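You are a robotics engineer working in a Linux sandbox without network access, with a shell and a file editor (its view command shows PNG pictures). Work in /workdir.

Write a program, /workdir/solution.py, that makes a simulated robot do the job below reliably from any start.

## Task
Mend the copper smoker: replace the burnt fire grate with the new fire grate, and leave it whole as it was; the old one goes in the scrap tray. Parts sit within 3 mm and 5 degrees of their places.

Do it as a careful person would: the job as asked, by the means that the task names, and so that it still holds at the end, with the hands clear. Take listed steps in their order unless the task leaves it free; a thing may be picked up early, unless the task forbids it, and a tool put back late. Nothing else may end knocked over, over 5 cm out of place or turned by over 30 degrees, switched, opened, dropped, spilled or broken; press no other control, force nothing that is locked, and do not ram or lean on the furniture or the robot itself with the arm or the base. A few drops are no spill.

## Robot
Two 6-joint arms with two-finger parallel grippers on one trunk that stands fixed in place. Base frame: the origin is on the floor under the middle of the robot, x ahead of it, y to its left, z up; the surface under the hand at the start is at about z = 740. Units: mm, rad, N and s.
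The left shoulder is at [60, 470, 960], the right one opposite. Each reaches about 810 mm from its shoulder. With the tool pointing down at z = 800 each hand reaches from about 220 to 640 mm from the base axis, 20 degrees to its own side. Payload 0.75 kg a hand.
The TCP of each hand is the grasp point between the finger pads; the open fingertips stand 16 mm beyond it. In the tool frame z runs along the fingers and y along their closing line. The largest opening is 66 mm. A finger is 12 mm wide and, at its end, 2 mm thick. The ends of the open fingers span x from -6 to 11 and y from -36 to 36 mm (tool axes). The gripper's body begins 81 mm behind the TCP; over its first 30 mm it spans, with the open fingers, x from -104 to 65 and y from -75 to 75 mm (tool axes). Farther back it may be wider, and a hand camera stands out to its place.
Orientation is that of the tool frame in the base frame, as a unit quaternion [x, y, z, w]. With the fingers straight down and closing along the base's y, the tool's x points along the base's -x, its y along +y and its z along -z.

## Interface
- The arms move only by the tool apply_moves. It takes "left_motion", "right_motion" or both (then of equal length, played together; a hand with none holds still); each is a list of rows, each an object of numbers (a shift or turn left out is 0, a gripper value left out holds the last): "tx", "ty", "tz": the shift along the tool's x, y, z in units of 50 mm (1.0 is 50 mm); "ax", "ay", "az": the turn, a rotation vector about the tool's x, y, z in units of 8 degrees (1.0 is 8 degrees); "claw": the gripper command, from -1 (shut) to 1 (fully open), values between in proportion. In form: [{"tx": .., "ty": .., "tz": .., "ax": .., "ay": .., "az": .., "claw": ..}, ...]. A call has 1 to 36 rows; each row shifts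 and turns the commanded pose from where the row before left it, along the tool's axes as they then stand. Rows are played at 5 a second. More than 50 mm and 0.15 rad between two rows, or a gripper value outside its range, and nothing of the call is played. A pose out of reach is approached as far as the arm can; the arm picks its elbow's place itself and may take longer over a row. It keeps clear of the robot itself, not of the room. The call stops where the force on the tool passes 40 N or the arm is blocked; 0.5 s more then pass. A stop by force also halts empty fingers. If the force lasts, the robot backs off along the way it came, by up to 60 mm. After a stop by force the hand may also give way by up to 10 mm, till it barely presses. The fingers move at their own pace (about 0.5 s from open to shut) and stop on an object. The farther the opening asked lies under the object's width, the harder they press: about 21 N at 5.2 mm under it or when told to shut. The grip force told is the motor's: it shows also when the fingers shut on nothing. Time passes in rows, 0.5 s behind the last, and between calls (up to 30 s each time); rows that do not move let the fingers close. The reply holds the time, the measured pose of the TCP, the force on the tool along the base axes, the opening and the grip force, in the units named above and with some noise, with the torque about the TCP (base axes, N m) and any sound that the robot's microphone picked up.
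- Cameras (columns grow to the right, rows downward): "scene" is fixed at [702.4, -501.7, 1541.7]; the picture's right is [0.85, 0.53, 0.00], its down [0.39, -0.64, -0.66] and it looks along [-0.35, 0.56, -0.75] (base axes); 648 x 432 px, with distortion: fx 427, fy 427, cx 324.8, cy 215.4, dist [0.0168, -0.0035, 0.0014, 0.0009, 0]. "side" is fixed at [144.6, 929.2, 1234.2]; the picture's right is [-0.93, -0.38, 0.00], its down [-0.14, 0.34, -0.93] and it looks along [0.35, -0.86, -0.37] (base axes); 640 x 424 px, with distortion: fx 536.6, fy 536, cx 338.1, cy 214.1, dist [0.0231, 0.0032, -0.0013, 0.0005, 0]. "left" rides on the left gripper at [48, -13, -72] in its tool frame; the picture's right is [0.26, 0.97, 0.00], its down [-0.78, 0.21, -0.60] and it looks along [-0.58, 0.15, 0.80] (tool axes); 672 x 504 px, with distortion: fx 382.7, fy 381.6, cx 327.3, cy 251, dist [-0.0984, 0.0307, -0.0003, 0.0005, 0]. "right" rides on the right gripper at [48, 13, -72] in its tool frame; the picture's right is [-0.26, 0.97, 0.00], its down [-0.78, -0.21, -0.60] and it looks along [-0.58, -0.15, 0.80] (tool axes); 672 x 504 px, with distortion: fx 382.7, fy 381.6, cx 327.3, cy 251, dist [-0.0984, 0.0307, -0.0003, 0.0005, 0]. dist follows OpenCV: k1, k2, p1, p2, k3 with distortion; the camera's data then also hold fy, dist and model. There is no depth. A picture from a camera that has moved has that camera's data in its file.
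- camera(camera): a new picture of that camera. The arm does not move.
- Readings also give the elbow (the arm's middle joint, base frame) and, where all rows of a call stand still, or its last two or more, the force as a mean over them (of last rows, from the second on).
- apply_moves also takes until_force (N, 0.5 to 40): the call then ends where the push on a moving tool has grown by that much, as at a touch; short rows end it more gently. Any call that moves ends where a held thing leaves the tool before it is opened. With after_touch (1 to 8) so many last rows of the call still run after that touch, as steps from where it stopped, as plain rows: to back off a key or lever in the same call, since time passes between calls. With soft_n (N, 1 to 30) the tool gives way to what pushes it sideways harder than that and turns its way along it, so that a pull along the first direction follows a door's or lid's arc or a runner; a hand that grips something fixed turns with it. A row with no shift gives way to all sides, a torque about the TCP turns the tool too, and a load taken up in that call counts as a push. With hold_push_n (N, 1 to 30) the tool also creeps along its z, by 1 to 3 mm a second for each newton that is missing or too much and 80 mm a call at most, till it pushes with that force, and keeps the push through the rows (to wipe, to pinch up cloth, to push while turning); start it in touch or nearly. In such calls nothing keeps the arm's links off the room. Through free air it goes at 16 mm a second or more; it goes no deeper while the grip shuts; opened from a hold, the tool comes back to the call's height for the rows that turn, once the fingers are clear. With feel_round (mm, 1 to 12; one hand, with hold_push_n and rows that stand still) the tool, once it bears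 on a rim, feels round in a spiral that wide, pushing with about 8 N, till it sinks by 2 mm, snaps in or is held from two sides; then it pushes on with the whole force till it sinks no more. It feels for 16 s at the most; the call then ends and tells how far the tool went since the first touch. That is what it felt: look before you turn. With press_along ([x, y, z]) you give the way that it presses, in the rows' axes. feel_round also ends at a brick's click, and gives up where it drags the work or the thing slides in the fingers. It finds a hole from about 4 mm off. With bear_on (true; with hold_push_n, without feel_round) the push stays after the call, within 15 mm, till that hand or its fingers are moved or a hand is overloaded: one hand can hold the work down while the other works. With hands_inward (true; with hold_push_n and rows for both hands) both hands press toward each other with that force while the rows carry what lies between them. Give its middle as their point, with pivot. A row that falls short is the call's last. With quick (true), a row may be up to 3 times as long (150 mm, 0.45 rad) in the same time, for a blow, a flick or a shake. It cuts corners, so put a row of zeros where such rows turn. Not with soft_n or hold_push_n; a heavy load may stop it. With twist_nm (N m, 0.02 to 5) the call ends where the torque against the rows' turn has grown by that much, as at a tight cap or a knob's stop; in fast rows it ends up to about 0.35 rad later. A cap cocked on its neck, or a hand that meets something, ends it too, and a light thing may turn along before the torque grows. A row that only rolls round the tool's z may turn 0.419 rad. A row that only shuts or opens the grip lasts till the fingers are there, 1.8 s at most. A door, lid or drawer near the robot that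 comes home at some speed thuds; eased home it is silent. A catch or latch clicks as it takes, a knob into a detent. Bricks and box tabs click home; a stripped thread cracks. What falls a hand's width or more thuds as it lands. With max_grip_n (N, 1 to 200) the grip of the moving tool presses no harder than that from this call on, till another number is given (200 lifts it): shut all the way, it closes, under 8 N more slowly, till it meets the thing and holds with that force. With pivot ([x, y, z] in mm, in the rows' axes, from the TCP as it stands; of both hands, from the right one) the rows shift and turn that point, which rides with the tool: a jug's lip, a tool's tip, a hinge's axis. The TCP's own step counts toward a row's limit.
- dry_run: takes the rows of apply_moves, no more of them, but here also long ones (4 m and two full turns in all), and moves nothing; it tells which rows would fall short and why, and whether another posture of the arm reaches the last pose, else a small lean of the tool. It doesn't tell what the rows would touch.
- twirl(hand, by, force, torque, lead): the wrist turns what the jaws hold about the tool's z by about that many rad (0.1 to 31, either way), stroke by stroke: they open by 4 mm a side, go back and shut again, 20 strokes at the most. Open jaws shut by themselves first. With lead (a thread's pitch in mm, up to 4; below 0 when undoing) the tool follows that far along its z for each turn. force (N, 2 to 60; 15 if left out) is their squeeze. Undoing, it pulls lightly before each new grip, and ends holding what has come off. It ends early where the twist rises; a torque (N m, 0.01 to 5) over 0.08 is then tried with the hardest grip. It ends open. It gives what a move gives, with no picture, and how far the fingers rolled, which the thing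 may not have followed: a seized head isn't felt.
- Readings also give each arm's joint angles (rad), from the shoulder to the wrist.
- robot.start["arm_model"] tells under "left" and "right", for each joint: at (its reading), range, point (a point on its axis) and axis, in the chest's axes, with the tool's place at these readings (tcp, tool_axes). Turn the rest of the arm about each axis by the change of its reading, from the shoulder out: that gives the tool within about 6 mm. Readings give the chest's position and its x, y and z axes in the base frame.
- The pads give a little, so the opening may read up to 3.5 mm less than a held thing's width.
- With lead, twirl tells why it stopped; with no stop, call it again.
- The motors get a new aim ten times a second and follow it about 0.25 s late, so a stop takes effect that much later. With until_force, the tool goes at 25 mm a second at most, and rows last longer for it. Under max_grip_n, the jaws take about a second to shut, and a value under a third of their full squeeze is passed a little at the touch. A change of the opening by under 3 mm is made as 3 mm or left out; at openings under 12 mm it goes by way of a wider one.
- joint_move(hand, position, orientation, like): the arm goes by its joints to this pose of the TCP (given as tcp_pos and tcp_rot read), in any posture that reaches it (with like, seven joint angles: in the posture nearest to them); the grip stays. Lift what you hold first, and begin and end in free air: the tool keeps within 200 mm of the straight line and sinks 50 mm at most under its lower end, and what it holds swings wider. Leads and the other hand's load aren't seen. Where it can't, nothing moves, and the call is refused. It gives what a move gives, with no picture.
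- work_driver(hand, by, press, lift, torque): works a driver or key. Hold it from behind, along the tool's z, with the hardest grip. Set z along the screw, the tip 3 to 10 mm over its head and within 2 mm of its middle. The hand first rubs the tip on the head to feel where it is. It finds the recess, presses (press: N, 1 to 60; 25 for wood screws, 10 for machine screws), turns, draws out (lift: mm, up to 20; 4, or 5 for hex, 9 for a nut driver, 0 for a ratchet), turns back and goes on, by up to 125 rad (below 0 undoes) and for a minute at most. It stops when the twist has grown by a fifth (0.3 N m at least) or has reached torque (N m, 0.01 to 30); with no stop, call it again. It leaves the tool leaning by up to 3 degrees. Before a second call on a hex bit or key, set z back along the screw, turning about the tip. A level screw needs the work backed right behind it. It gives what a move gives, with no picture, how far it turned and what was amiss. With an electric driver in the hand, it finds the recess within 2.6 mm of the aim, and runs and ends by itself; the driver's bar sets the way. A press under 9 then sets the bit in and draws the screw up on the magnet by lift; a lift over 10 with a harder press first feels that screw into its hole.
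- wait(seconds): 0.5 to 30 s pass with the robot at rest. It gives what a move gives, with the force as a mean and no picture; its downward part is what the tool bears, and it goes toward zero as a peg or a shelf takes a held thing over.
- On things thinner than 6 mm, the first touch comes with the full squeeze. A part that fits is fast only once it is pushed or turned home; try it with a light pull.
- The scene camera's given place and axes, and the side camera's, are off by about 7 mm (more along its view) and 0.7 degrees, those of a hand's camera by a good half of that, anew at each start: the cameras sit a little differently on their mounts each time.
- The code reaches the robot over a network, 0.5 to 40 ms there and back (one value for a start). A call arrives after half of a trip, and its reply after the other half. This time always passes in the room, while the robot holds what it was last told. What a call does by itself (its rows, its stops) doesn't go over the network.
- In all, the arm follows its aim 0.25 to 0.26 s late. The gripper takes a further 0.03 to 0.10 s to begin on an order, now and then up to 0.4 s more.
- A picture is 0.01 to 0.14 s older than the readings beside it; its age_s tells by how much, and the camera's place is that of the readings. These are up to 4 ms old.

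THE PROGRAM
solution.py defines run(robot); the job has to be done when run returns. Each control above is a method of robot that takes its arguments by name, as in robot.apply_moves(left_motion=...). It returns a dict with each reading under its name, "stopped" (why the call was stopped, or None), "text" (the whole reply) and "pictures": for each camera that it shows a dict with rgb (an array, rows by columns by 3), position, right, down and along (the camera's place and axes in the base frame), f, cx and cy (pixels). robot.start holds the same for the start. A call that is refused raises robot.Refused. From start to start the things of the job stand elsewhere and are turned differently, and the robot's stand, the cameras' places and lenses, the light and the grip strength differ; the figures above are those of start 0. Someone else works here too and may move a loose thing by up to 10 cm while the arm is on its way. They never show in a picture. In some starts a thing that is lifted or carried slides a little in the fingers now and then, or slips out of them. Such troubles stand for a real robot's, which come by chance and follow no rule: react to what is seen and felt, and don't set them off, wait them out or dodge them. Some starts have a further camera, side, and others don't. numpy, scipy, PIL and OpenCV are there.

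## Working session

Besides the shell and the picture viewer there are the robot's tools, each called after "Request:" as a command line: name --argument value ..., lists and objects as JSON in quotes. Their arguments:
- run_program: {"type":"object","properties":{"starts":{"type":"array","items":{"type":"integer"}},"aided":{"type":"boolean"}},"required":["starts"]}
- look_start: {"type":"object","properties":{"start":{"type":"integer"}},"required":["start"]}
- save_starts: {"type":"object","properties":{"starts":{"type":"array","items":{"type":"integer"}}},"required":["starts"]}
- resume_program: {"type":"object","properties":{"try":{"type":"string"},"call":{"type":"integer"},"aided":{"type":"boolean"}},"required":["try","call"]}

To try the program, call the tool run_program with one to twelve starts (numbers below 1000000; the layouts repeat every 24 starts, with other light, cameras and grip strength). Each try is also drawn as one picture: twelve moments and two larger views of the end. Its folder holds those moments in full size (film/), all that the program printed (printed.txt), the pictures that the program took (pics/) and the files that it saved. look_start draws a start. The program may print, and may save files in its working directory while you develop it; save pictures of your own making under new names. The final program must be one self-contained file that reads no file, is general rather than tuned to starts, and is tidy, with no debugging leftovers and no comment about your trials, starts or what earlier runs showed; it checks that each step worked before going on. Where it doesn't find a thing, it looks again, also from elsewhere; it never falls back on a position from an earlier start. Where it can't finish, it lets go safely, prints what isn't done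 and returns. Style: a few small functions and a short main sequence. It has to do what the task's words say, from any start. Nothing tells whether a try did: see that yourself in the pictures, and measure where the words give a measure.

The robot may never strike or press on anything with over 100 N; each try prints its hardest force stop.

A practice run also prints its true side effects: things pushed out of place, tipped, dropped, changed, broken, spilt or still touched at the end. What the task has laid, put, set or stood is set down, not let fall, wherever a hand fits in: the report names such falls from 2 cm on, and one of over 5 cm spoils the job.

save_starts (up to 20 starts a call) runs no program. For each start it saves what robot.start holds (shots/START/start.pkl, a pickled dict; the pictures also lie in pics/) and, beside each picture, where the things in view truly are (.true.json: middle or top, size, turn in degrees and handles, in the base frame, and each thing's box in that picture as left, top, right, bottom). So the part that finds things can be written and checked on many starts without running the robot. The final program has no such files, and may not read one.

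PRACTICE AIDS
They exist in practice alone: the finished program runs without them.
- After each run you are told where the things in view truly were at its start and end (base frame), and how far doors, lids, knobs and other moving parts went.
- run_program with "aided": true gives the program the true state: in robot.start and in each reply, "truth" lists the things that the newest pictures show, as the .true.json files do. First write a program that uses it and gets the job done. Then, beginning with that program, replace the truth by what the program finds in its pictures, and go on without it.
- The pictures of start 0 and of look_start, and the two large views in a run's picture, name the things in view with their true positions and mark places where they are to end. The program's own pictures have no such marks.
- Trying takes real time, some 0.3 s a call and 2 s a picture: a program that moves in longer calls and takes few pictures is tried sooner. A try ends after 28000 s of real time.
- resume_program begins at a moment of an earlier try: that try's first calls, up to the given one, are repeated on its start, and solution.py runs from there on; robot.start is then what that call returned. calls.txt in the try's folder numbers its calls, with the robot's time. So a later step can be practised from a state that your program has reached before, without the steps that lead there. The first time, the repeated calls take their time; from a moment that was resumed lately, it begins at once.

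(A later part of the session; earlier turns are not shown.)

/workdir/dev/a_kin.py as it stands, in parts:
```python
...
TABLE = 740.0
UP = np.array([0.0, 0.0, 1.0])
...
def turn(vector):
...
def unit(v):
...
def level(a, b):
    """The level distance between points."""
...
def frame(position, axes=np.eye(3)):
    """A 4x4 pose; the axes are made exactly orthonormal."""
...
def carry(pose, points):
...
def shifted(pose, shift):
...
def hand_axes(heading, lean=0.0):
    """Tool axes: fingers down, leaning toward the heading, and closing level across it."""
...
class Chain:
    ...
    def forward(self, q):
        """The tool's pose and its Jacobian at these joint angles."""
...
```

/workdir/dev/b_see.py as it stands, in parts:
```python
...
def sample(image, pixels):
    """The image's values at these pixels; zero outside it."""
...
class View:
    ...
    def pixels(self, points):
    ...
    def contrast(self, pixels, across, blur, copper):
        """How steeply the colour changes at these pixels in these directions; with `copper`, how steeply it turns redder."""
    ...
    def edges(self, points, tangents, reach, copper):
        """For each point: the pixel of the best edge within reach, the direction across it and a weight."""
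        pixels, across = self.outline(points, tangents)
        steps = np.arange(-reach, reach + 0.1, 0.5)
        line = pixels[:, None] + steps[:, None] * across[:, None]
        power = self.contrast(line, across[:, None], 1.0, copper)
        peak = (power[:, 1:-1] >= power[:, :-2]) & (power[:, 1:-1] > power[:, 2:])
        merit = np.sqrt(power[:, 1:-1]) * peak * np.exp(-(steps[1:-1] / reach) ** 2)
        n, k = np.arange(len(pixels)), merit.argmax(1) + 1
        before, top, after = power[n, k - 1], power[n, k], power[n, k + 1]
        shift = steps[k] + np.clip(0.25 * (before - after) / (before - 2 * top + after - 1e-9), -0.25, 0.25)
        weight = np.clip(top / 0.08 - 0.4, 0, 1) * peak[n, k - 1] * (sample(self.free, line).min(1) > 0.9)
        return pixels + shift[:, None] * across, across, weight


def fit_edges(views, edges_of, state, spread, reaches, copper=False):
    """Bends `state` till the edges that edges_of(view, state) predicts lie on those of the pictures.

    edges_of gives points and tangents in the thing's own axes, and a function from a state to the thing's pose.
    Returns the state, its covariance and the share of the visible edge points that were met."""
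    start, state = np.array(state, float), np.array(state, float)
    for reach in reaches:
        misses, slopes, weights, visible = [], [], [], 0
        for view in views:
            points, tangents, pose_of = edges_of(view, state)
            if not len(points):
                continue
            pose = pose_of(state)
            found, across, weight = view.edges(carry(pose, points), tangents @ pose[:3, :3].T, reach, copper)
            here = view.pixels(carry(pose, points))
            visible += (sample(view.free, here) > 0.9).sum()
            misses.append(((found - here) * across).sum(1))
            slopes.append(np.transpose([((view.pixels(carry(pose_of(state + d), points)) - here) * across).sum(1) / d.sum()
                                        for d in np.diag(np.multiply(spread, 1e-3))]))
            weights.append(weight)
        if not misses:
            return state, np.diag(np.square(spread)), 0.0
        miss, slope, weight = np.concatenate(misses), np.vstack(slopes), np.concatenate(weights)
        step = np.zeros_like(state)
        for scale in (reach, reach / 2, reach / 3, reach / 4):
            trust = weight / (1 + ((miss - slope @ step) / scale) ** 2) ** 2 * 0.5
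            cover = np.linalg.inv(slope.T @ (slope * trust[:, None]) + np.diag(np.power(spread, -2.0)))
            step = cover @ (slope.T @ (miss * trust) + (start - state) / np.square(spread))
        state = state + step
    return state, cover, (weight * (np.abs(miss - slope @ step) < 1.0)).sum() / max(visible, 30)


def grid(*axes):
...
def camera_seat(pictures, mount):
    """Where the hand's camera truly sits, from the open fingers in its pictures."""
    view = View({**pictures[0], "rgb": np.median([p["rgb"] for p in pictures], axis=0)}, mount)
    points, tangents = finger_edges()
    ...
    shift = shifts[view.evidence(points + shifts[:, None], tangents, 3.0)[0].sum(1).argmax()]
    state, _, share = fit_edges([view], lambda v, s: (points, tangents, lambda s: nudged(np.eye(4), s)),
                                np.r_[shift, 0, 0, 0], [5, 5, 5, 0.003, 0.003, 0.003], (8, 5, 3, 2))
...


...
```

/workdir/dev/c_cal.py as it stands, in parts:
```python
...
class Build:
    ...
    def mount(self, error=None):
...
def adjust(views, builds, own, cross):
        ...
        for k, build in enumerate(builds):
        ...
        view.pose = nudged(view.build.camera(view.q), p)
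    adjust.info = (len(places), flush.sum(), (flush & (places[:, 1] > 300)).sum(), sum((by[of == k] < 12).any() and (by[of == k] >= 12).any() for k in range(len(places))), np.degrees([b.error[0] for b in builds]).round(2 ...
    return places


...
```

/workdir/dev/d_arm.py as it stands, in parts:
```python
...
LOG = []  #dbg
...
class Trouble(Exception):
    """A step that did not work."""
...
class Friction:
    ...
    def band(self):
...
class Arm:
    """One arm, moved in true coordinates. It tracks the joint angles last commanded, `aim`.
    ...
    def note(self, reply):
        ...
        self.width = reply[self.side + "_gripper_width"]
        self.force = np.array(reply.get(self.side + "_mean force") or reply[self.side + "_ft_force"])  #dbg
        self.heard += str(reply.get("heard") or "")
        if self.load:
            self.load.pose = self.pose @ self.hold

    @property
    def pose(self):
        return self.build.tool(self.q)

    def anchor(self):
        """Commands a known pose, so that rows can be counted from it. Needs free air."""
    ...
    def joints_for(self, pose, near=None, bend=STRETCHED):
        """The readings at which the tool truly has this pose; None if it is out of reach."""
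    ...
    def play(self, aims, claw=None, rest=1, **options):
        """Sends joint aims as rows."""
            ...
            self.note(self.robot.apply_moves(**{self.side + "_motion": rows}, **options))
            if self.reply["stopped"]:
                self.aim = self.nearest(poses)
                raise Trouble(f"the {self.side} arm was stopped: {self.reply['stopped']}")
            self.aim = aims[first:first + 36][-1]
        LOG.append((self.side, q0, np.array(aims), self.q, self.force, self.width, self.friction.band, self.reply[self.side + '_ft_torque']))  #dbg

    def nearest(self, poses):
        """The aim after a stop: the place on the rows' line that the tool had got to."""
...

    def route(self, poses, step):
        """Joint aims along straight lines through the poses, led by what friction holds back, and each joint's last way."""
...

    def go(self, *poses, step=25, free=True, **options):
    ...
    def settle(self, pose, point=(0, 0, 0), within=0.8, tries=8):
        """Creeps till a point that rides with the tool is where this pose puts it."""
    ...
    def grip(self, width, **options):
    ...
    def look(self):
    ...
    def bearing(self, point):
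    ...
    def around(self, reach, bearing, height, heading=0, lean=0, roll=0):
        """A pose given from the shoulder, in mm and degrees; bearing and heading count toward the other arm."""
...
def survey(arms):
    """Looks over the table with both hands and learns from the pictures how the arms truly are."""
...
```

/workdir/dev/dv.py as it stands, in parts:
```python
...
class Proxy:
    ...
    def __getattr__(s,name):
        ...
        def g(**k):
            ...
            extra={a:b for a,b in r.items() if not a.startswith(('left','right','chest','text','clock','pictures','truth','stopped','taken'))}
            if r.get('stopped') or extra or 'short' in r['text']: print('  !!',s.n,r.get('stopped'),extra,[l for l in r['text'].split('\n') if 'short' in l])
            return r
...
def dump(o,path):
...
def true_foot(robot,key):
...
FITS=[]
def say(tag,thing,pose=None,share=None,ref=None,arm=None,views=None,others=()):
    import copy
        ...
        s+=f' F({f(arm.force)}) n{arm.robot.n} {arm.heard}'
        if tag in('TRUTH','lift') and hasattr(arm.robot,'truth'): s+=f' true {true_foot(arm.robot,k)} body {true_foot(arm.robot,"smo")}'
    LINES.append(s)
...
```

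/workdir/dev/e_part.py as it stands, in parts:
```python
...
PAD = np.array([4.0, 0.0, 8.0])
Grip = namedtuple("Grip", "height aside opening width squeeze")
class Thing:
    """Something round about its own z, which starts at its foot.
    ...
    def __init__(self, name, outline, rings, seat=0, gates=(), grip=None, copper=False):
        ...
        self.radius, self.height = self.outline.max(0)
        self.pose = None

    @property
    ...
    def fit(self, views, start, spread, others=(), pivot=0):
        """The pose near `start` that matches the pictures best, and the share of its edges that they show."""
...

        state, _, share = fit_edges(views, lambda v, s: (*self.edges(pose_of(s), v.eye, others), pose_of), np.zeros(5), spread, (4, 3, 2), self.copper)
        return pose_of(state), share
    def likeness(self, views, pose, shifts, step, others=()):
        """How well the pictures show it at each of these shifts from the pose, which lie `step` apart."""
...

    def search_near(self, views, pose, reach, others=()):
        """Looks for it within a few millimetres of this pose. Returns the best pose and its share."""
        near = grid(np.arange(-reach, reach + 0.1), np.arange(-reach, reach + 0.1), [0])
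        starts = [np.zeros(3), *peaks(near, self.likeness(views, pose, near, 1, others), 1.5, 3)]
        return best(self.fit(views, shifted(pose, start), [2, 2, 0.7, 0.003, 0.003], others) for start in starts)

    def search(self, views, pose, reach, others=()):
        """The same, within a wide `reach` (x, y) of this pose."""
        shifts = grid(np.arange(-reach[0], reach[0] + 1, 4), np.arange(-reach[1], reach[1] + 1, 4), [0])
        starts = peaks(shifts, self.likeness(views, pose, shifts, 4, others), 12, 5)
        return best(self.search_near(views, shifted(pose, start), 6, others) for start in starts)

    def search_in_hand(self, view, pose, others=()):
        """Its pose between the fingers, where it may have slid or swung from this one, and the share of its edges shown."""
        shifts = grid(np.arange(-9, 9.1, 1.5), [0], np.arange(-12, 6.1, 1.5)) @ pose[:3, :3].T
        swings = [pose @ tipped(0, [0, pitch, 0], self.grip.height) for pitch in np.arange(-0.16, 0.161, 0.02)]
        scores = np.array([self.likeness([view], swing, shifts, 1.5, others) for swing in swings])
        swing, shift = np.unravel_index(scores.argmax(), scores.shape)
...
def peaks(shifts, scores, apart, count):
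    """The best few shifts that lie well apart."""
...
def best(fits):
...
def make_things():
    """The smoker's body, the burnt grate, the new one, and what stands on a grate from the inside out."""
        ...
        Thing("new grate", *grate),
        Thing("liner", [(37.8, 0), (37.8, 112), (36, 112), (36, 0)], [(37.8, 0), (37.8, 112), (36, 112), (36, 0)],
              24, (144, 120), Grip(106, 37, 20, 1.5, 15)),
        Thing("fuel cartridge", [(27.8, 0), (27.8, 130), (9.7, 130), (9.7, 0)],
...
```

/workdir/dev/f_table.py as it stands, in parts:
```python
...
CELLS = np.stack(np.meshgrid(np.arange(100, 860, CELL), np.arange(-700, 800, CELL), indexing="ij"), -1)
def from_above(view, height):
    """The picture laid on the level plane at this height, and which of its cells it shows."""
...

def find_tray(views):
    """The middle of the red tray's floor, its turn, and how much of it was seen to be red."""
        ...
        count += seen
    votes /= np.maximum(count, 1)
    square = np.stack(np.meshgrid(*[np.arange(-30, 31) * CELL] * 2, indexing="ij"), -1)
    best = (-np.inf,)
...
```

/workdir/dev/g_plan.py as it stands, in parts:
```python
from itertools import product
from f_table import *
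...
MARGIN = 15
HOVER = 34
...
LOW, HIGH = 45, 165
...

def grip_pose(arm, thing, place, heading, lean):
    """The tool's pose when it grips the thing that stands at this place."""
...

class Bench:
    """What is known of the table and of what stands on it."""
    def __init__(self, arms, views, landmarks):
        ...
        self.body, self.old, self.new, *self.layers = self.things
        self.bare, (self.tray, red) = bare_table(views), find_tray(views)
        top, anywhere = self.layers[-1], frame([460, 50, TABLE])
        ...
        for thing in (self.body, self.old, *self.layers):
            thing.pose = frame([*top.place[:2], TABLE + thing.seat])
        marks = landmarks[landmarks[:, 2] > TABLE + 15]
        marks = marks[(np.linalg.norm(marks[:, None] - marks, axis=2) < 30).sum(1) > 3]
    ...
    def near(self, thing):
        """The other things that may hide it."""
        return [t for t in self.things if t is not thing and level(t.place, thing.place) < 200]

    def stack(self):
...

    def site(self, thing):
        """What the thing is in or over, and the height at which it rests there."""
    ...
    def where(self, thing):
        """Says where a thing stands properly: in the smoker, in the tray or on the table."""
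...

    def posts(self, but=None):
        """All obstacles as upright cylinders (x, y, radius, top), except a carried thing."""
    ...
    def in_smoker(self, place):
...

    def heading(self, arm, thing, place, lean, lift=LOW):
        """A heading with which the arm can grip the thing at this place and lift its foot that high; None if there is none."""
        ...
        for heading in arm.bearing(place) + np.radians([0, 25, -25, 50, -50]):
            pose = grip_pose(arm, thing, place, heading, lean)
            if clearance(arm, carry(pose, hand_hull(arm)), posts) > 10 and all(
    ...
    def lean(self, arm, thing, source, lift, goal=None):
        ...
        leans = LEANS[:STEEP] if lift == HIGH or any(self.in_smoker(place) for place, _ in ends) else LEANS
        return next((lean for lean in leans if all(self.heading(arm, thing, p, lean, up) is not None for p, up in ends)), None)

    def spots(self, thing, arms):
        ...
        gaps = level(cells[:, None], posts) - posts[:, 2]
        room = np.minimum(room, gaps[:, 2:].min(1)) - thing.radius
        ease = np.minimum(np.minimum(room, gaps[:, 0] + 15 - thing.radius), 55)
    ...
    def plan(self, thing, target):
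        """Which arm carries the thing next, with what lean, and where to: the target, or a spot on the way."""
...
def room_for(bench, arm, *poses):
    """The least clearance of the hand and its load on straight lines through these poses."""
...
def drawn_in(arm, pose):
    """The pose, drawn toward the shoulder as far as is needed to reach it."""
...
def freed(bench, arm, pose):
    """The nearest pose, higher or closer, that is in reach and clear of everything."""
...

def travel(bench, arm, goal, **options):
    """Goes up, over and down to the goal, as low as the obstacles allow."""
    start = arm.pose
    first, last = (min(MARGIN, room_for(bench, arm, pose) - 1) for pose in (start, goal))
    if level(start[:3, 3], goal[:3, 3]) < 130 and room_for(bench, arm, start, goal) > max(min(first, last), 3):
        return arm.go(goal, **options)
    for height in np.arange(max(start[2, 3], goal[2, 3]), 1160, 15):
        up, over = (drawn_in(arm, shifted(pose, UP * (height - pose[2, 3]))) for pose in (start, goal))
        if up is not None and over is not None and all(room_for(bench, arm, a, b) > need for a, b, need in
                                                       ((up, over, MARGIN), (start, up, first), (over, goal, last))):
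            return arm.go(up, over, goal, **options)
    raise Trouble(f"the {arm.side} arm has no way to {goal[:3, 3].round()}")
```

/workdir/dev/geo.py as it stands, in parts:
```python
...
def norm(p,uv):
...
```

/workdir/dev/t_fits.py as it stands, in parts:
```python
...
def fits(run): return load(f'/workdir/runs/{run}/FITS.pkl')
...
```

```bash
cd /workdir/dev; python3 - <<'E'
def sub(path,pairs):
    s=open(path).read()
    for a,b in pairs:
        if isinstance(a,tuple):
            i=s.index(a[0]); j=s.index(a[1],i); s=s[:i]+b+s[j:]
        else:
            assert a in s,(path,a); s=s.replace(a,b)
    open(path,'w').write(s)
sub('b_see.py',[
('''        weight = np.clip(top / 0.08 - 0.4, 0, 1) * peak[n, k - 1] * (sample(self.free, line).min(1) > 0.9)
''','''        aligned = top > 1.5 * self.contrast(line[n, k], across[:, ::-1] * [-1, 1], 1.0, copper)
        weight = np.clip(top / 0.08 - 0.4, 0, 1) * peak[n, k - 1] * aligned * (sample(self.free, line).min(1) > 0.9)
'''),
("misses, slopes, weights, visible = [], [], [], 0","misses, slopes, weights, visible, due = [], [], [], 0, 30"),
("            visible += (sample(view.free, here) > 0.9).sum()\n","            visible, due = visible + (sample(view.free, here) > 0.9).sum(), max(due, 0.5 * len(points))\n"),
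("return state, np.diag(np.square(spread)), 0.0","return state, 0.0"),
("return state, cover, (weight * (np.abs(miss - slope @ step) < 1.0)).sum() / max(visible, 30)","return state, (weight * (np.abs(miss - slope @ step) < 1.0)).sum() / max(visible, due)"),
("Returns the state, its covariance and the share of the visible edge points that were met.","Returns the state and the share of the visible edge points that were met."),
('''            cover = np.linalg.inv(slope.T @ (slope * trust[:, None]) + np.diag(np.power(spread, -2.0)))
            step = cover @ (slope.T @ (miss * trust) + (start - state) / np.square(spread))
''','''            step = np.linalg.solve(slope.T @ (slope * trust[:, None]) + np.diag(np.power(spread, -2.0)),
                                   slope.T @ (miss * trust) + (start - state) / np.square(spread))
'''),
("state, _, share = fit_edges([view]","state, share = fit_edges([view]"),
])
sub('e_part.py',[
("state, _, share = fit_edges(views","state, share = fit_edges(views"),
("        self.pose = None\n","        self.pose, self.site = None, None\n"),
(('    def search_near(','    def search_in_hand('),'''    def search_near(self, views, pose, reach, others=()):
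        """Looks for it within a few millimetres of this pose. Returns the best pose and its share."""
        near = grid(np.arange(-reach, reach + 0.1), np.arange(-reach, reach + 0.1), [0])
        starts = [np.zeros(3), *peaks(near, self.likeness(views, pose, near, 1, others), 1.5, 3)]
        spread = [2, 2, 0.2 if self.copper else 1, 0.003, 0.003]
        return best(self.fit(views, shifted(pose, start), spread, others) for start in starts)

    def search(self, views, pose, reach, others=()):
        """The same, within a wide `reach` (x, y) of this pose, wherever nothing else stands."""
        shifts = grid(np.arange(-reach[0], reach[0] + 1, 4), np.arange(-reach[1], reach[1] + 1, 4), [0])
        for other in others:
            if level(other.place, self.place) > 30:
                shifts = shifts[level(shifts + pose[:3, 3], other.place) > 45]
        starts = peaks(shifts, self.likeness(views, pose, shifts, 4, others), 12, 5)
        return best(self.search_near(views, shifted(pose, start), 6, others) for start in starts)

'''),
('''[(37.8, 0), (37.8, 112), (36, 112), (36, 0)], [(37.8, 0), (37.8, 112), (36, 112), (36, 0)],
              24, (144, 120), Grip(106, 37, 20, 1.5, 15))''','''liner, liner, 24, (144, 120), Grip(106, 36, 20, 2, 15))'''),
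('''    return [
        Thing("smoker's body"''','''    liner = [(37.8, 0), (36.9, 112), (35.2, 112), (35.3, 0)]
    return [
        Thing("smoker's body"'''),
])
sub('d_arm.py',[
(('            if self.reply["stopped"]:','            self.aim = aims[first'),'''            if self.reply["stopped"]:
                self.aim = self.q
                raise Trouble(f"the {self.side} arm was {self.reply['stopped'].split(';')[0]}")
'''),
(('    def nearest(self, poses):','    def route('),''),
('''        if self.load:
            self.load.pose = self.pose @ self.hold
''','''        if self.load:
            self.load.pose = self.pose @ self.hold
            if self.width < 0.3 * self.load.grip.width or "left the tool" in str(reply["stopped"]):
                lost, self.load = self.load, None
                self.aim = self.q
                raise Trouble(f"the {lost.name} slipped out of the fingers")
'''),
("        self.force = np.array(reply.get(self.side + \"_mean force\") or reply[self.side + \"_ft_force\"])  #dbg\n","        self.force = np.array(reply.get(self.side + \"_mean force\") or reply[self.side + \"_ft_force\"])  #dbg\n"),
])
sub('g_plan.py',[
(('def grip_pose(','class Bench'),'''def grasp(arm, thing, lean):
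    """The thing's pose in the tool's axes when it is gripped with this lean."""
    tool = frame(UP * thing.grip.height, hand_axes(0, lean)) @ frame(-PAD - [0, thing.grip.aside * arm.sign, 0])
    return np.linalg.inv(tool)


def hand_for(hold, place, heading, height=None):
    """The tool's pose that has a thing, held so, upright at this place or at this height over it."""
    return frame([*place[:2], place[2] if height is None else height], turn(UP * heading)) @ np.linalg.inv(hold)


'''),
('''            thing.pose = frame([*top.place[:2], TABLE + thing.seat])
''','''            thing.pose, thing.site = frame([*top.place[:2], TABLE + thing.seat]), "smoker"
        self.new.site, self.shaken = "table", False
'''),
("return [t for t in self.things if t is not thing and level(t.place, thing.place) < 200]","return [t for t in self.things if t is not thing and level(t.place, thing.place) < 280]"),
(('    def site(self, thing):','    def posts('),'''    def ground(self, thing):
        """What the thing is in or over, and the height at which it rests there."""
        if self.in_smoker(thing.place):
            return "smoker", TABLE + thing.seat
        return ("tray", TABLE + 4) if (np.abs(carry(np.linalg.inv(self.tray), thing.place)[:2]) < [75, 45]).all() else ("table", TABLE)

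    def site_of(self, thing):
        """Says where a thing stands properly: in the smoker, in the tray or on the table; else it is askew."""
        site, floor = self.ground(thing)
        centred = site != "smoker" or level(thing.place, self.body.place) < 3.2
        return site if centred and abs(thing.place[2] - floor) < 3 and thing.pose[2, 2] > np.cos(0.06) else "askew"

    def next_step(self):
        """The thing to be moved next and its target; None when the job is done."""
        wanted = [self.new, *self.layers] if self.old.site == "tray" else []
        good = list(takewhile(lambda thing: thing.site == "smoker", wanted))
        if wanted and good == wanted:
            return None
        due = wanted[len(good)] if wanted else self.old
        wrong = [thing for thing in self.stack()[1:] if thing not in good]
        if wrong and wrong != [due]:
            return wrong[-1], "table"
        return due, "smoker" if wanted else "tray"

'''),
("from itertools import product","from itertools import product, takewhile"),
("def heading(self, arm, thing, place, lean, lift=LOW):","def heading(self, arm, thing, place, hold, lift=LOW):"),
("pose = grip_pose(arm, thing, place, heading, lean)","pose = hand_for(hold, place, heading)"),
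("self.heading(arm, thing, p, lean, up)","self.heading(arm, thing, p, grasp(arm, thing, lean), up)"),
("gaps[:, 2:].min(1)","gaps[:, 0 if self.shaken else 2:].min(1)"),
(('def travel(bench','    raise Trouble(f"the {arm.side} arm has no way'),'''def travel(bench, arm, goal, **options):
    """Goes up, over and down to the goal, as low as the obstacles allow."""
    start = arm.pose
    first, last = (min(MARGIN, room_for(bench, arm, pose) - 1) for pose in (start, goal))
    if level(start[:3, 3], goal[:3, 3]) < 130 and room_for(bench, arm, start, goal) > max(min(first, last), 3):
        return arm.go(goal, **options)
    for slack, height in product((0, 8), np.arange(max(start[2, 3], goal[2, 3]), 1160, 15)):
        up, over = (drawn_in(arm, shifted(pose, UP * (height - pose[2, 3]))) for pose in (start, goal))
        if up is not None and over is not None and all(room_for(bench, arm, a, b) > need - slack for a, b, need in
                                                       ((up, over, MARGIN), (start, up, first), (over, goal, last))):
            return arm.go(up, over, goal, **options)
'''),
])
sub('f_table.py',[
(('def find_tray(views):','    for view in views:\n        colour, seen = from_above(view, TABLE + 25)'),'''def redness(views):
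    """For each cell: 1 where the pictures show the tray's red, -1 where they show something else."""
    votes, count = np.zeros(CELLS.shape[:2], np.float32), np.zeros(CELLS.shape[:2], np.float32)
'''),
('''    votes /= np.maximum(count, 1)
''','''    return votes / np.maximum(count, 1)


def tray_share(votes, tray):
    """How red the cells are that a tray with this pose covers."""
    return votes[(np.abs((CELLS - tray[:2, 3]) @ tray[:2, :2]) < [95, 65]).all(-1)].mean()


def find_tray(votes):
    """The pose of the middle of the tray's floor, and how red the cells are that it covers."""
'''),
])
sub('g_plan.py',[("find_tray(views)","find_tray(redness(views))")])
E
cat > h_job.py <<'E'
from g_plan import *
from dv import say  #dbg


# ---------------------------------------------------------------- finding things again

SURE = 0.42
VIEWPOINTS = [(20, 0, 75), (120, 0, 150), (60, 90, 130), (60, -90, 130)]
SIDE_VIEWS = [(20, -115), (60, 120), (100, 105), (-30, -110), (100, -80)]


def resting(bench, thing):
    """Its pose if it stands upright on what is under it."""
    return frame([*thing.place[:2], bench.ground(thing)[1]])


def recognise(bench, thing, view, reach=0):
    """Updates where the thing stands, along with what it stands in. Says whether the picture shows it."""
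    stack = bench.stack() if thing in bench.stack() else [thing]
    lead = thing if thing in bench.layers else stack[0]
    pose, share = lead.search_near([view], resting(bench, lead), 6, bench.near(lead))
    say('rec', lead, pose, share, views=[view], others=bench.near(lead))  #dbg
    if share < SURE + 0.1 and reach:
        far = lead.search([view], resting(bench, lead), (reach, reach), bench.near(lead))
        pose, share = far if far[1] > share + 0.05 else (pose, share)
        say('WIDE', lead, *far, views=[view], others=bench.near(lead))  #dbg
    if share < SURE:
        return False
    shift = (pose[:3, 3] - lead.place) * [1, 1, 0]
    for part in stack:
        part.pose = pose if part is lead else shifted(part.pose, shift * (np.linalg.norm(shift) > 2.5))
    for part in [t for t in stack if t in (bench.body, thing) and t is not lead]:
        pose, share = part.search_near([view], resting(bench, part), 4, bench.near(part))
        say(' +', part, pose, share, views=[view], others=bench.near(part))  #dbg
        if share > 0.25:
            part.pose = pose
    return True


def check_tray(bench, view):
    """Follows the tray if it has been moved. Says whether it is where it was."""
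    votes = redness([view])
    tray, share = find_tray(votes)
    moved = share > tray_share(votes, bench.tray) + 0.15
    say(f'tray {tray_share(votes, bench.tray):.2f}', bench.old, tray, share, bench.tray)  #dbg
    if moved:
        bench.tray, bench.shaken = tray, True
    return not moved


def viewpoint(arm, point, back, aside, up):
    heading = arm.bearing(point)
    return frame(point + turn(UP * heading) @ [-back, aside, up], hand_axes(heading))


def locate(bench, arm, thing):
    """Looks at the thing with the empty hand, from further places if need be, till it is seen where it was expected."""
    offsets = list(VIEWPOINTS)
    for count in range(8):
        expected = resting(bench, thing)[:3, 3]
        travel(bench, arm, freed(bench, arm, viewpoint(arm, expected + UP * thing.height, *offsets[0])), claw=1, rest=2)
        view = arm.look()
        if not recognise(bench, thing, view, 200 if count else 120):
            offsets.append(offsets.pop(0))
        elif level(thing.place, expected) < 20:
            if bench.ground(thing)[0] == "tray":
                check_tray(bench, view)
            thing.site = bench.site_of(thing)
            return
    raise Trouble(f"the {thing.name} is not to be seen")


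def check_hold(bench, arm):
    """Sees how the load lies in the fingers now. Returns the picture."""
    view, thing = arm.look(), arm.load
    pose, share = thing.search_in_hand(view, view.tool @ arm.hold, bench.near(thing))
    say('hold', thing, pose, share, view.tool @ arm.hold, arm, [view], bench.near(thing))  #dbg
    if share > 0.3:
        arm.hold = np.linalg.inv(view.tool) @ pose
        thing.pose = arm.pose @ arm.hold
    return view


def sight(bench, arm, view, pose):
    """How many points of the smoker's rim the loaded hand would see from this pose."""
    view, load, body = copy(view), copy(arm.load), bench.body
    view.pose, load.pose = pose @ arm.build.mount(), pose @ arm.hold
    points = body.edges(body.pose, view.eye, [load if t is arm.load else t for t in bench.near(body)])[0]
    return sample(view.free, view.pixels(carry(body.pose, points))).sum() if len(points) else 0


def look_past_load(bench, arm, view, heading):
    """Finds the smoker with the loaded hand, from where the load hides least of it."""
    above = hand_for(arm.hold, bench.body.place, heading, TABLE + arm.load.gates[0] + MARGIN + 5)
    poses = [freed(bench, arm, shifted(above, turn(UP * heading) @ [-back, aside * arm.sign, 0])) for back, aside in SIDE_VIEWS]
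    for pose in sorted(poses, key=lambda pose: -sight(bench, arm, view, pose))[:4]:
        travel(bench, arm, pose, step=18, rest=2)
        if recognise(bench, bench.body, check_hold(bench, arm), 120):
            return
    raise Trouble("the smoker is not to be seen")


# ---------------------------------------------------------------- taking and putting

STIFFNESS = np.array([50, 130, 200, 10, 40, 10]) * 1000.0


def heading_for(bench, arm, thing, place, hold, lift=LOW):
    heading = bench.heading(arm, thing, place, hold, lift)
    if heading is None:
        raise Trouble(f"the {arm.side} hand cannot hold the {thing.name} at {place.round()}")
    return heading


def draw_out(bench, arm):
    """Goes straight up till the fingers and their load are clear."""
    up = HOVER
    if arm.load:
        up = TABLE - arm.load.place[2] + (arm.load.gates[0] + MARGIN if level(arm.load.place, bench.body.place) < 60 else LOW)
    start = arm.pose
    if up > 3:
        arm.go(shifted(start, UP * min(up, 16)), step=3, free=False)
    if up > 16:
        arm.go(shifted(start, UP * up), step=7)


def take(bench, arm, thing, lean):
    """Grips the thing and lifts it clear. Returns the picture of it in the hand."""
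    planned, hold = thing.place, grasp(arm, thing, lean)
    locate(bench, arm, thing)
    if level(thing.place, planned) > 20:
        raise Trouble(f"the {thing.name} has been moved")
    heading = heading_for(bench, arm, thing, thing.place, hold)
    travel(bench, arm, shifted(hand_for(hold, thing.place, heading), UP * HOVER), step=15, rest=2)
    if not recognise(bench, thing, arm.look()):
        raise Trouble(f"the {thing.name} is no longer under the hand")
    pose = hand_for(hold, thing.place, heading)
    arm.grip(thing.grip.opening)
    arm.go(shifted(pose, UP * 20), pose, step=6)
    arm.settle(pose, PAD)
    arm.hold = np.linalg.inv(arm.pose) @ frame(thing.place, thing.pose[:3, :3] @ turn(UP * heading))
    thing.site = None
    arm.grip(0, max_grip_n=thing.grip.squeeze)
    say('grip', thing, arm.pose @ arm.hold, arm.width, thing.pose, arm)  #dbg
    if not 0.3 * thing.grip.width < arm.width < thing.grip.width + 3 or arm.width < thing.grip.width - 3:
        raise Trouble(f"the fingers missed the {thing.name}")
    arm.load = thing
    draw_out(bench, arm)
    return check_hold(bench, arm)


def lower(arm, place, heights, heading):
    """Lets the load down to each height in turn. Says whether it sank freely."""
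    for height in heights:
        far = arm.load.place[2] - height > 20
        arm.go(hand_for(arm.hold, place, heading, height), step=7 if far else 2.5, free=False)
        say('low', arm.load, arm.load.pose, arm.width, frame([*place[:2], height]), arm)  #dbg
        if arm.load.place[2] > max(height, place[2]) + 4:
            return False
    return True


def clicked(arm):
    return "snap" in arm.heard or "click" in arm.heard


def press_home(arm, place, heading):
    """Pushes the load straight down, harder and harder, till it clicks."""
    for force in range(2, 23, 2):
        if clicked(arm):
            return True
        q = arm.joints_for(hand_for(arm.hold, place, heading, arm.load.place[2]))
        push = arm.chain.forward(q)[1][2] * -force / STIFFNESS
        arm.play([q + np.where(push > 0, *arm.friction.band[::-1]) + push], rest=2)
        say(f'press{force}', arm.load, arm.load.pose, arm.width, frame(place), arm)  #dbg
    return clicked(arm)


def let_go(arm):
    thing, arm.load = arm.load, None
    arm.go(arm.pose, free=False)
    arm.grip(thing.grip.opening)
    arm.go(shifted(arm.pose, UP * HOVER), step=7, free=False)


def set_down(bench, arm, place):
    thing = arm.load
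    heading = heading_for(bench, arm, thing, place, arm.hold)
    travel(bench, arm, hand_for(arm.hold, place, heading, place[2] + LOW), step=18, rest=2)
    for _ in range(3):
        view = check_hold(bench, arm)
        if bench.ground(thing)[0] == "tray" and not check_tray(bench, view):
            raise Trouble("the tray has been moved")
        if lower(arm, place, place[2] + np.array([8, -0.5]), heading):
            return let_go(arm)
        arm.go(shifted(arm.pose, UP * 12), step=4, free=False)
    raise Trouble(f"the {thing.name} does not come down")


def thread(bench, arm, heading):
    """Lowers the load into the smoker, aimed anew above each narrow place. Says whether it went home."""
    thing = arm.load
    place, arm.heard = resting(bench, bench.body)[:3, 3] + UP * thing.seat, ""
    for gate in TABLE + np.array(thing.gates):
        above = hand_for(arm.hold, place, heading, gate + 6)
        arm.go(above, step=4)
        arm.settle(above, arm.hold[:3, 3], 0.6)
        if not lower(arm, place, [gate + 1, gate - 4], heading):
            return False
    if thing is bench.layers[-1]:
        return press_home(arm, place, heading)
    return lower(arm, place, place[2] + np.array([5, -0.5]), heading)


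def insert(bench, arm, view):
    thing, body = arm.load, bench.body
    for _ in range(4):
        heading = heading_for(bench, arm, thing, body.place + UP * thing.seat, arm.hold)
        look_past_load(bench, arm, view, heading)
        travel(bench, arm, hand_for(arm.hold, body.place, heading, TABLE + thing.gates[0] + MARGIN), step=12, rest=2)
        view = check_hold(bench, arm)
        say(f'gate{sight(bench, arm, view, view.tool):.0f}', body, *body.search_near([view], resting(bench, body), 2, bench.near(body)), views=[view], others=bench.near(body))  #dbg
        if thread(bench, arm, heading):
            return let_go(arm)
        draw_out(bench, arm)
    raise Trouble(f"the {thing.name} does not go in")


def rest(bench, arm):
    home = arm.around(300, 12, 1090)
    if level(arm.pose[:3, 3], home[:3, 3]) > 20:
        travel(bench, arm, home)


def carry_on(bench, thing, target):
    """Carries the thing to its target, or to a spot on the way there, and checks how it stands."""
    arm, lean, place = bench.plan(thing, target)
    say(f'PLAN {arm.side} {np.degrees(lean):.0f} {place.round()}', thing)  #dbg
    for other in bench.arms:
        if other is not arm:
            rest(bench, other)
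    bench.busy = arm
    view = take(bench, arm, thing, lean)
    if bench.in_smoker(place):
        insert(bench, arm, view)
    else:
        set_down(bench, arm, place)
    locate(bench, arm, thing)
    say(f'TRUTH {thing.site}', thing, arm=arm)  #dbg


def recover(bench):
    """After a mishap: frees the hand, sets down what it holds and finds what has gone astray."""
    arm = bench.busy
    if not arm.load:
        arm.grip(min(arm.width + 12, 66))
    if arm.load or room_for(bench, arm, arm.pose) < 5:
        draw_out(bench, arm)
    arm.anchor()
    if arm.load:
        check_hold(bench, arm)
        spots = bench.spots(arm.load, [arm])
        set_down(bench, arm, next((p for p in spots if bench.heading(arm, arm.load, p, arm.hold) is not None), spots[0]))
    for thing in bench.things:
        if thing.site is None:
            thing.pose = resting(bench, thing)
            locate(bench, arm, thing)
            say(f'FOUND {thing.site}', thing, arm=arm)  #dbg


def mend(bench):
    """Does step after step till the smoker is whole again or too much has gone wrong."""
    mishaps, shaken = 0, False
    for _ in range(60):
        try:
            if shaken:
                recover(bench)
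            shaken, step = False, bench.next_step()
            if step is None:
                return
            dv.step(bench)  #dbg
            carry_on(bench, *step)
        except (Trouble, bench.arms[0].robot.Refused) as trouble:
            print(f"Mishap: {trouble}")
            say(f'MISHAP {trouble}', bench.body)  #dbg
            mishaps, shaken = mishaps + 1, True
            if mishaps > 14:
                return
E
sed -i 's/^from dv import say  #dbg/from copy import copy\nfrom dv import say  #dbg\nimport dv  #dbg/' h_job.py
cat >> dv.py <<'E'
def step(b):
    r=b.arms[0].robot
    if hasattr(r,'truth'): dump((r.n,r.truth,(b,0)),f'ck{r.n}.pkl'); say(f'CK {r.n}',b.body)
E
python3 - <<'E'
s=open('/workdir/dev/dv.py').read()
s=s.replace("if r.get('stopped') or extra or 'short' in r['text']: print(","if r.get('stopped') or set(extra)-{'heard'} or extra.get('heard') not in (None,'pop','snap') or 'short' in r['text']: print(")
s=s.replace("if tag in('TRUTH','lift') and","if tag[:5] in('TRUTH','FOUND') and").replace("s+=f' true {true_foot(arm.robot,k)} body {true_foot(arm.robot,\"smo\")}'","s+=' true '+' body '.join(str(None) if t is None else f'{f(t[0])} t{t[1]}' for t in (true_foot(arm.robot,k),true_foot(arm.robot,'smo')))+f' me {f(thing.place)}'")
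open('/workdir/dev/dv.py','w').write(s)
s=open('/workdir/dev/c_cal.py').read()
s='\n'.join(l for l in s.split('\n') if 'adjust.info' not in l)
open('/workdir/dev/c_cal.py','w').write(s)
E
cat > t_refit.py <<'E'
# re-evaluates stored fits with the present code, single newest view
from t_fits import *
import collections
T={t.name:t for t in make_things()}; R=collections.defaultdict(list)
for run in sys.argv[1:]:
    for tag,th,p,sh,views,others,line in fits(run):
        t=copy(T[th.name]); t.pose=th.pose
        oth=[]
        for o in others: c=copy(T[o.name]); c.pose=o.pose; oth.append(c)
        if tag=='hold': q,s=t.search_in_hand(views[-1],p,oth)
        else:
            z=min((740,744,740+t.seat),key=lambda z:abs(z-p[2,3])); q,s=t.search_near(views[-1:],frame([*p[:2,3],z]),3,oth)
        R[(th.name[:3],tag,len(views)>1)].append(f'{s:.2f}'[1:]+('' if level(q[:3,3],p[:3,3])<1 else f'({level(q[:3,3],p[:3,3]):.1f})'))
for k in sorted(R): print(*k,' '.join(R[k]))
E
OMP_NUM_THREADS=2 python3 t_refit.py 016_start24 016_start26 016_start27 016_start28
```

```text
bur  + False .45 .42 .43
bur  + True .45 .31 .37
bur hold False .42 .66 .70 .57 .38 .50 .64 .66 .32 .66 .77 .61
bur rec False .48 .70 .32(3.9) .76 .69 .66 .67 .73 .57 .69 .64
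bur rec True .05(1.3) .76 .61 .68 .72
fue hold False .75 .78 .81 .64(7.9) .79 .71 .78
fue rec False .85 .85 .90 .83 .79 .86 .88
fue rec True .76 .76 .79 .81
fun hold False .65 .65 .65(1.0) .63 .62 .68 .58 .59
fun rec False .77 .76 .67 .73 .70 .73 .73 .70
fun rec True .60 .68 .62 .71
lin hold False .54 .83 .70 .77 .43 .77 .63 .73 .76 .70
lin rec False .58 .51(1.4) .50(1.3) .57(1.1) .64 .66 .65(1.3) .41(1.8)
lin rec True .68 .58(1.4) .48 .63 .71 .72(1.2)
new  + False .60 .59
new hold False .75 .75 .72 .88 .77 .69 .70 .70 .69
new rec False .72 .68 .78 .69 .73
new rec True .65 .75 .68 .70
smo  + False .36 .98 .95 .49 .95 .95 .94 .33 .00 .98 .97 .48 .94 .92 .92
smo  + True .00 .80 .74 .00 .93 .96 .79 .00 .87 .88 .91 .03 .97 .98 .89
smo rec False .61 .65 .53 .30 .81 .57 .92 .14 .59
smo rec True .43 .94 .55
spa hold False .69 .55 .78 .62 .71 .71 .69 .52
spa rec False .73 .67 .68 .69 .68 .68 .69 .67
spa rec True .80 .76 .65 .76
```

```bash
cd /workdir/dev; cat > t_lin3.py <<'E'
from t_fits import *
T={t.name:t for t in make_things()}; t=T['liner']
acc={}
for run in ('016_start26','016_start27','016_start28'):
    for tag,th,p,sh,views,others,line in fits(run):
        if th.name!='liner' or p[0,3]<200: continue
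        v=views[-1]; t.pose=th.pose
        if tag=='hold': q,s=t.search_in_hand(v,p,others)
        else:
            z=740 if p[2,3]<750 else 764; ray=carry(p,[0,0,112])-v.eye; ray/=-ray[2]
            q,s=best(t.search_near([v],shifted(frame([*p[:2,3],z]),ray*d),2,others) for d in (-2,0,2))
        pts,tan=t.edges(q,v.eye,others,3)
        found,ac,w=v.edges(carry(q,pts),tan@q[:3,:3].T,3,False); px=v.pixels(carry(q,pts)); m=((found-px)*ac).sum(1)
        out=pts*[1,1,0]; out=unit(out); g=((v.pixels(carry(q,pts+out*0.1))-px)*ac).sum(1)/0.1
        fr=sample(v.free,px)>.9
        for P,tn,mm,gg,ww,f in zip(pts,tan,m,g,w,fr):
            if not f: continue
            r=np.hypot(*P[:2]); key=(tag,'side',int(P[2]//19)*19) if abs(tn[2])>.5 else (tag,'ring',round(r,1),int(P[2]))
            acc.setdefault(key,[]).append(r+mm/gg if ww>.5 and abs(gg)>.5 else np.nan)
for k in sorted(acc):
    a=np.array(acc[k]); print(k,len(a),'hit %.2f'%np.isfinite(a).mean(),np.nanpercentile(a,[20,50,80]))
E
OMP_NUM_THREADS=2 python3 t_lin3.py
```

```text
('hold', 'ring', np.float64(35.2), 112) 236 hit 0.93 [35.2  35.24 35.31]
('hold', 'ring', np.float64(35.3), 0) 149 hit 0.91 [35.23 35.34 35.46]
('hold', 'ring', np.float64(36.9), 112) 246 hit 0.90 [36.79 36.85 36.93]
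('hold', 'ring', np.float64(37.8), 0) 116 hit 0.82 [37.64 37.7  37.84]
('hold', 'side', 0) 56 hit 0.86 [37.82 37.89 38.05]
('hold', 'side', 19) 61 hit 0.95 [37.71 37.79 37.93]
('hold', 'side', 38) 75 hit 0.95 [37.71 37.81 37.92]
('hold', 'side', 57) 32 hit 0.94 [37.75 37.79 37.83]
('hold', 'side', 76) 46 hit 0.28 [36.74 36.89 37.67]
('hold', 'side', 95) 30 hit 0.47 [36.62 36.72 36.85]
('rec', 'ring', np.float64(35.2), 112) 620 hit 0.90 [35.11 35.23 35.41]
('rec', 'ring', np.float64(35.3), 0) 286 hit 0.91 [35.07 35.43 35.78]
('rec', 'ring', np.float64(36.9), 112) 646 hit 0.88 [36.63 36.86 37.08]
('rec', 'ring', np.float64(37.8), 0) 128 hit 0.91 [37.42 37.71 38.15]
('rec', 'side', 0) 63 hit 0.70 [36.94 38.13 38.28]
('rec', 'side', 19) 68 hit 0.76 [36.56 37.47 38.04]
('rec', 'side', 38) 113 hit 0.90 [36.85 37.47 38.07]
('rec', 'side', 57) 101 hit 0.95 [37.2  37.61 37.86]
('rec', 'side', 76) 130 hit 0.90 [37.22 37.78 37.98]
('rec', 'side', 95) 78 hit 0.86 [36.66 36.86 37.86]
```

```bash
cd /workdir/dev; python3 - <<'E'
s=open('e_part.py').read()
s=s.replace("    liner = [(37.8, 0), (36.9, 112), (35.2, 112), (35.3, 0)]\n","")
s=s.replace("liner, liner, 24, (144, 120), Grip(106, 36, 20, 2, 15))","""[(37.8, 0), (37.8, 108), (36.85, 112), (35.25, 112), (35.25, 0)],
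              [(37.8, 0), (36.85, 112), (35.25, 112), (35.25, 0)], 24, (144, 120), Grip(106, 36.5, 20, 2, 15))""")
s=s.replace('''        return best(self.fit(views, shifted(pose, start), spread, others) for start in starts)
''','''        found = best(self.fit(views, shifted(pose, start), spread, others) for start in starts)
        ray = unit(carry(found[0], UP * self.height) - views[-1].eye)
        return best([found] + [self.fit(views, shifted(found[0], ray * d), spread, others) for d in (-2, 2) if not self.copper])
''')
open('e_part.py','w').write(s)
E
OMP_NUM_THREADS=2 python3 t_refit.py 016_start24 016_start26 016_start27 016_start28 | grep "^lin\|^bur\|^spa"
cd /workdir; cat > solution.py <<'E'
import sys; sys.path.insert(0,'/workdir/dev')
from h_job import *
from dv import *
import traceback
def run(robot):
    robot=Proxy(robot)
    try:
        arms=[Arm(robot,s) for s in ('left','right')]
        views,marks=survey(arms)
        dump((views,marks,robot.truth),'survey2.pkl')
        b=Bench(arms,views,marks)
        if not b.complete: print('INCOMPLETE')
        mend(b)
        for a in arms: rest(b,a)
        print('left to do:',b.next_step())
    except Exception: print(traceback.format_exc()[-400:])
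    dump(LOG,'LOG.pkl'); dump(FITS,'FITS.pkl')
E
cat > sumrun.py <<'E'
import sys,glob,re
for d in sorted(glob.glob(f'/workdir/runs/{sys.argv[1]}_start*')):
    L=open(d+'/log.txt').read().split('\n'); print('==',d[-12:],len(L))
    for i,l in enumerate(L):
        show=l.startswith(('MISHAP','FOUND','WIDE')) or 'askew' in l
        m=re.search(r'd\((.*?)\) t\((.*?)\) (\S+)',l)
        if m:
            dd=[float(x) for x in m[1].split()]; t=[float(x) for x in m[2].split()]; sh=float(m[3]); lat=(dd[0]**2+dd[1]**2)**.5
            if l.startswith('hold') and (lat>4 or abs(dd[2])>2.5 or sh<0.45): show=True
            if l.startswith('rec') and (lat>4 or abs(dd[2])>2.8 or sh<0.5): show=True
            if l.startswith('low') and (lat>3 or dd[2]>3.5): show=True
            if l.startswith('grip') and (lat>2.5 or abs(dd[2])>3): show=True
        if show: print('  ',i+1,re.sub(r' F\(.*?\)| pop| snap','',l)[:130])
E
```

```text
bur  + False .45 .46 .47
bur  + True .45 .40(1.0) .41
bur hold False .42 .66 .70 .57 .38 .50 .64 .66 .32 .66 .77 .61
bur rec False .60 .70 .32(2.7) .76 .71 .66 .67 .73 .57 .69 .64
bur rec True .05(2.1) .76 .67 .68 .72
lin hold False .50 .98 .86 .98 .50 .96 .81 .95 .88 .79
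lin rec False .73 .55(1.4) .58(1.3) .70(1.1) .70 .72 .76(1.3) .39
lin rec True .81 .61 .69(1.2) .78 .86 .86(1.2)
spa hold False .69 .55 .78 .62 .71 .71 .69 .52
spa rec False .75 .70 .68 .71 .68 .68 .69 .68
spa rec True .80 .76 .66 .76
```

Request:
run_program --starts '[24,26,27,28,29,30]' --aided true

```text
start 24: the simulator could not run this start; take another

start 26: the program ran to its end; ended at 739 s after 375 calls; force stops 0; side effects: none; picture: runs/018_start26/film.png
truly, at the start (base frame, mm): copper smoker middle [356.0, 168.0, 807.0], turned 46.0 degrees; new fire grate middle [577.0, 206.0, 810.0], turned -117.0 degrees; smoker funnel top middle [333.0, 144.0, 905.0], turned 46.0 degrees; scrap tray top [384.0, -132.0, 744.0], turned -77.0 degrees; scrap tray middle [384.0, -132.0, 757.0], turned -77.0 degrees
truly, at the end (base frame, mm): copper smoker middle [353.0, 168.0, 807.0], turned 46.0 degrees; new fire grate middle [329.0, 144.0, 814.0], turned -140.0 degrees; fuel cartridge middle [330.0, 143.0, 829.0], turned 47.0 degrees; spark screen middle [329.0, 141.0, 898.0], turned 48.0 degrees; smoker funnel top middle [329.0, 144.0, 905.0], turned 47.0 degrees; burnt fire grate middle [387.0, -129.0, 814.0], turned 8.0 degrees; scrap tray top [384.0, -132.0, 744.0], turned -77.0 degrees; smoker leaflet middle [612.0, 604.0, 873.0], turned -83.0 degrees; scrap tray middle [384.0, -132.0, 757.0], turned -77.0 degrees
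/workdir/dev/h_job.py:98: RuntimeWarning: overflow encountered in scalar negative
  for pose in sorted(poses, key=lambda pose: -sight(bench, arm, view, pose))[:4]:
left to do: None

start 27: the simulator could not run this start; take another

start 28: the simulator could not run this start; take another

start 29: the simulator could not run this start; take another

start 30: the simulator could not run this start; take another
```

```bash
cd /workdir; ls -d runs/018*; for d in runs/018*; do echo $d; ls $d | tr '\n' ' '; echo; tail -2 $d/log.txt 2>/dev/null | cut -c1-120; tail -1 $d/calls.txt 2>/dev/null; done; free -m; python3 sumrun.py 018 2>&1 | tail -30; grep gate runs/018_start26/log.txt
```

```text
runs/018_start24
runs/018_start26
runs/018_start27
runs/018_start28
runs/018_start29
runs/018_start30
runs/018_start24
ck52.pkl ck79.pkl log.txt pics printed.txt solution.py survey2.pkl 
 + smo @412.3 141.7 740.0 d(0.2 -0.0 0.0) t(-0.0 -0.0) 0.89
grip spa @412.0 141.7 885.6 d(0.1 -0.0 1.0) t(-0.0 0.1) 12.60 F(5.3 -5.6 -0.6) n90 pop
runs/018_start26
FITS.pkl LOG.pkl calls.txt ck117.pkl ck145.pkl ck164.pkl ck187.pkl ck229.pkl ck271.pkl ck304.pkl ck338.pkl ck52.pkl ck73.pkl ck98.pkl film film.png log.txt pics printed.txt solution.py survey2.pkl 
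 + smo @332.4 147.1 740.0 d(-0.7 0.5 0.0) t(0.0 0.0) 0.49
TRUTH smoker fun F(1.1 -1.8 -4.0) n374 snap true 329.0 144.0 848.0 t0 body 329.7 143.9 740.0 t0 me 332.7 146.8 846.6
375 739.2 s apply_moves
runs/018_start27
ck52.pkl ck73.pkl log.txt pics printed.txt solution.py survey2.pkl 
grip spa @373.2 130.8 885.4 d(0.5 0.0 0.8) t(-0.3 -0.0) 12.40 F(1.3 -0.6 -0.9) n82 pop
hold spa @373.7 133.5 905.1 d(0.2 0.1 0.2) t(0.0 -0.4) 0.73 F(-1.0 0.1 -6.7) n85 pop
runs/018_start28
ck52.pkl ck72.pkl log.txt pics printed.txt solution.py survey2.pkl 
grip spa @364.6 163.2 882.5 d(-0.3 0.1 -0.2) t(-0.0 0.0) 12.50 F(1.7 -0.9 6.3) n79 pop
hold spa @363.9 161.2 906.5 d(-0.5 -0.5 -0.0) t(0.4 -0.4) 0.65 F(0.4 -0.9 -6.5) n82 pop
runs/018_start29
ck52.pkl ck75.pkl log.txt pics printed.txt solution.py survey2.pkl 
 + smo @318.5 145.5 740.0 d(0.0 0.1 0.0) t(0.0 -0.0) 0.95
grip spa @318.4 146.1 883.7 d(0.1 0.3 -0.6) t(0.1 -0.1) 12.60 F(-0.6 0.8 5.7) n82 pop
runs/018_start30
ck52.pkl ck75.pkl log.txt pics printed.txt solution.py survey2.pkl 
grip spa @369.8 155.5 884.4 d(-0.2 0.2 -0.9) t(0.0 -0.0) 12.50 F(-1.4 1.2 5.4) n82 pop
hold spa @368.0 155.3 901.2 d(0.0 -0.7 0.3) t(0.8 -0.7) 0.73 F(0.1 0.2 -5.2) n85 pop
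               total        used        free      shared  buff/cache   available
Mem:            3984         357        3546          13         302        3627
Swap:              0           0           0
== /018_start24 21
== /018_start26 177
   16 rec spa @332.2 147.2 883.4 d(-4.3 0.4 -0.6) t(-0.0 -0.0) 0.73
   82 rec new @579.7 212.7 741.9 d(-1.1 0.7 3.2) t(-0.1 0.1) 0.64
   105 rec smo @333.0 147.4 740.0 d(0.0 0.0 0.0) t(0.0 0.0) 0.00
   106 WIDE smo @375.2 196.4 740.0 d(42.2 49.0 0.0) t(0.0 0.0) 0.14
   107 hold lin @266.3 54.7 897.2 d(-1.8 1.3 -3.9) t(1.6 -1.4) 0.90 n248 
   124 grip fue @263.7 297.8 740.1 d(2.8 -1.7 0.2) t(-0.5 0.2) 54.00 n282 
   127 rec smo @332.9 147.2 740.0 d(0.0 0.0 0.0) t(0.0 0.0) 0.00
   128 WIDE smo @351.0 195.0 740.0 d(18.1 47.8 0.0) t(0.0 -0.0) 0.18
== /018_start27 22
== /018_start28 23
   8 hold fun @370.9 163.4 922.7 d(-8.9 6.2 -0.2) t(5.8 -4.3) 0.55 n63
   16 rec spa @380.8 156.0 884.1 d(1.4 -1.4 0.1) t(0.0 -0.0) 0.17
   17 WIDE spa @364.2 163.2 884.2 d(-15.2 5.8 0.2) t(0.0 -0.0) 0.68
== /018_start29 21
== /018_start30 22
gate0 smo @333.3 148.8 740.0 d(0.0 0.0 0.0) t(0.0 0.0) 0.00
gate65 smo @332.6 146.7 740.0 d(0.7 1.1 0.0) t(0.0 0.0) 0.74
gate28 smo @333.5 146.5 740.0 d(0.2 -0.4 0.0) t(-0.0 0.0) 0.87
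gate37 smo @333.0 147.0 740.0 d(2.7 0.4 -0.0) t(0.0 0.0) 0.97
gate0 smo @333.2 146.7 740.0 d(0.0 0.0 0.0) t(0.0 0.0) 0.00
```

```bash
cd /workdir; for s in 24 27 28 29 30; do d=runs/018_start$s; echo "$s: $(cat $d/printed.txt | head -5)"; ls -l --time-style=full-iso $d/solution.py $d/survey2.pkl $d/log.txt $d/printed.txt | awk '{print $7,$9}' | cut -c1-8,19- | tr '\n' ' '; ls $d/pics | tail -2 | tr '\n' ' '; echo; done; ls -l --time-style=full-iso runs/018_start26/{solution.py,survey2.pkl,log.txt,ck98.pkl}| awk '{print $7,$9}'; dmesg 2>/dev/null | tail -5
```

```text
24: 
08:51:51 runs/018_start24/log.txt 08:46:07 runs/018_start24/printed.txt 08:46:07 runs/018_start24/solution.py 08:49:42 runs/018_start24/survey2.pkl 113_left.json 113_left.png 
27: 
08:51:48 runs/018_start27/log.txt 08:46:31 runs/018_start27/printed.txt 08:46:30 runs/018_start27/solution.py 08:49:49 runs/018_start27/survey2.pkl 109_left.json 109_left.png 
28: 
09:04:41 runs/018_start28/log.txt 08:46:34 runs/018_start28/printed.txt 08:46:34 runs/018_start28/solution.py 08:49:41 runs/018_start28/survey2.pkl 102_left.json 102_left.png 
29: 
08:51:43 runs/018_start29/log.txt 08:46:11 runs/018_start29/printed.txt 08:46:10 runs/018_start29/solution.py 08:49:38 runs/018_start29/survey2.pkl 105_left.json 105_left.png 
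30: 
08:51:47 runs/018_start30/log.txt 08:46:05 runs/018_start30/printed.txt 08:46:05 runs/018_start30/solution.py 08:49:33 runs/018_start30/survey2.pkl 109_left.json 109_left.png 
09:04:51.203530109 runs/018_start26/ck98.pkl
09:11:54.120343062 runs/018_start26/log.txt
08:46:05.630402650 runs/018_start26/solution.py
08:49:13.108820972 runs/018_start26/survey2.pkl
```

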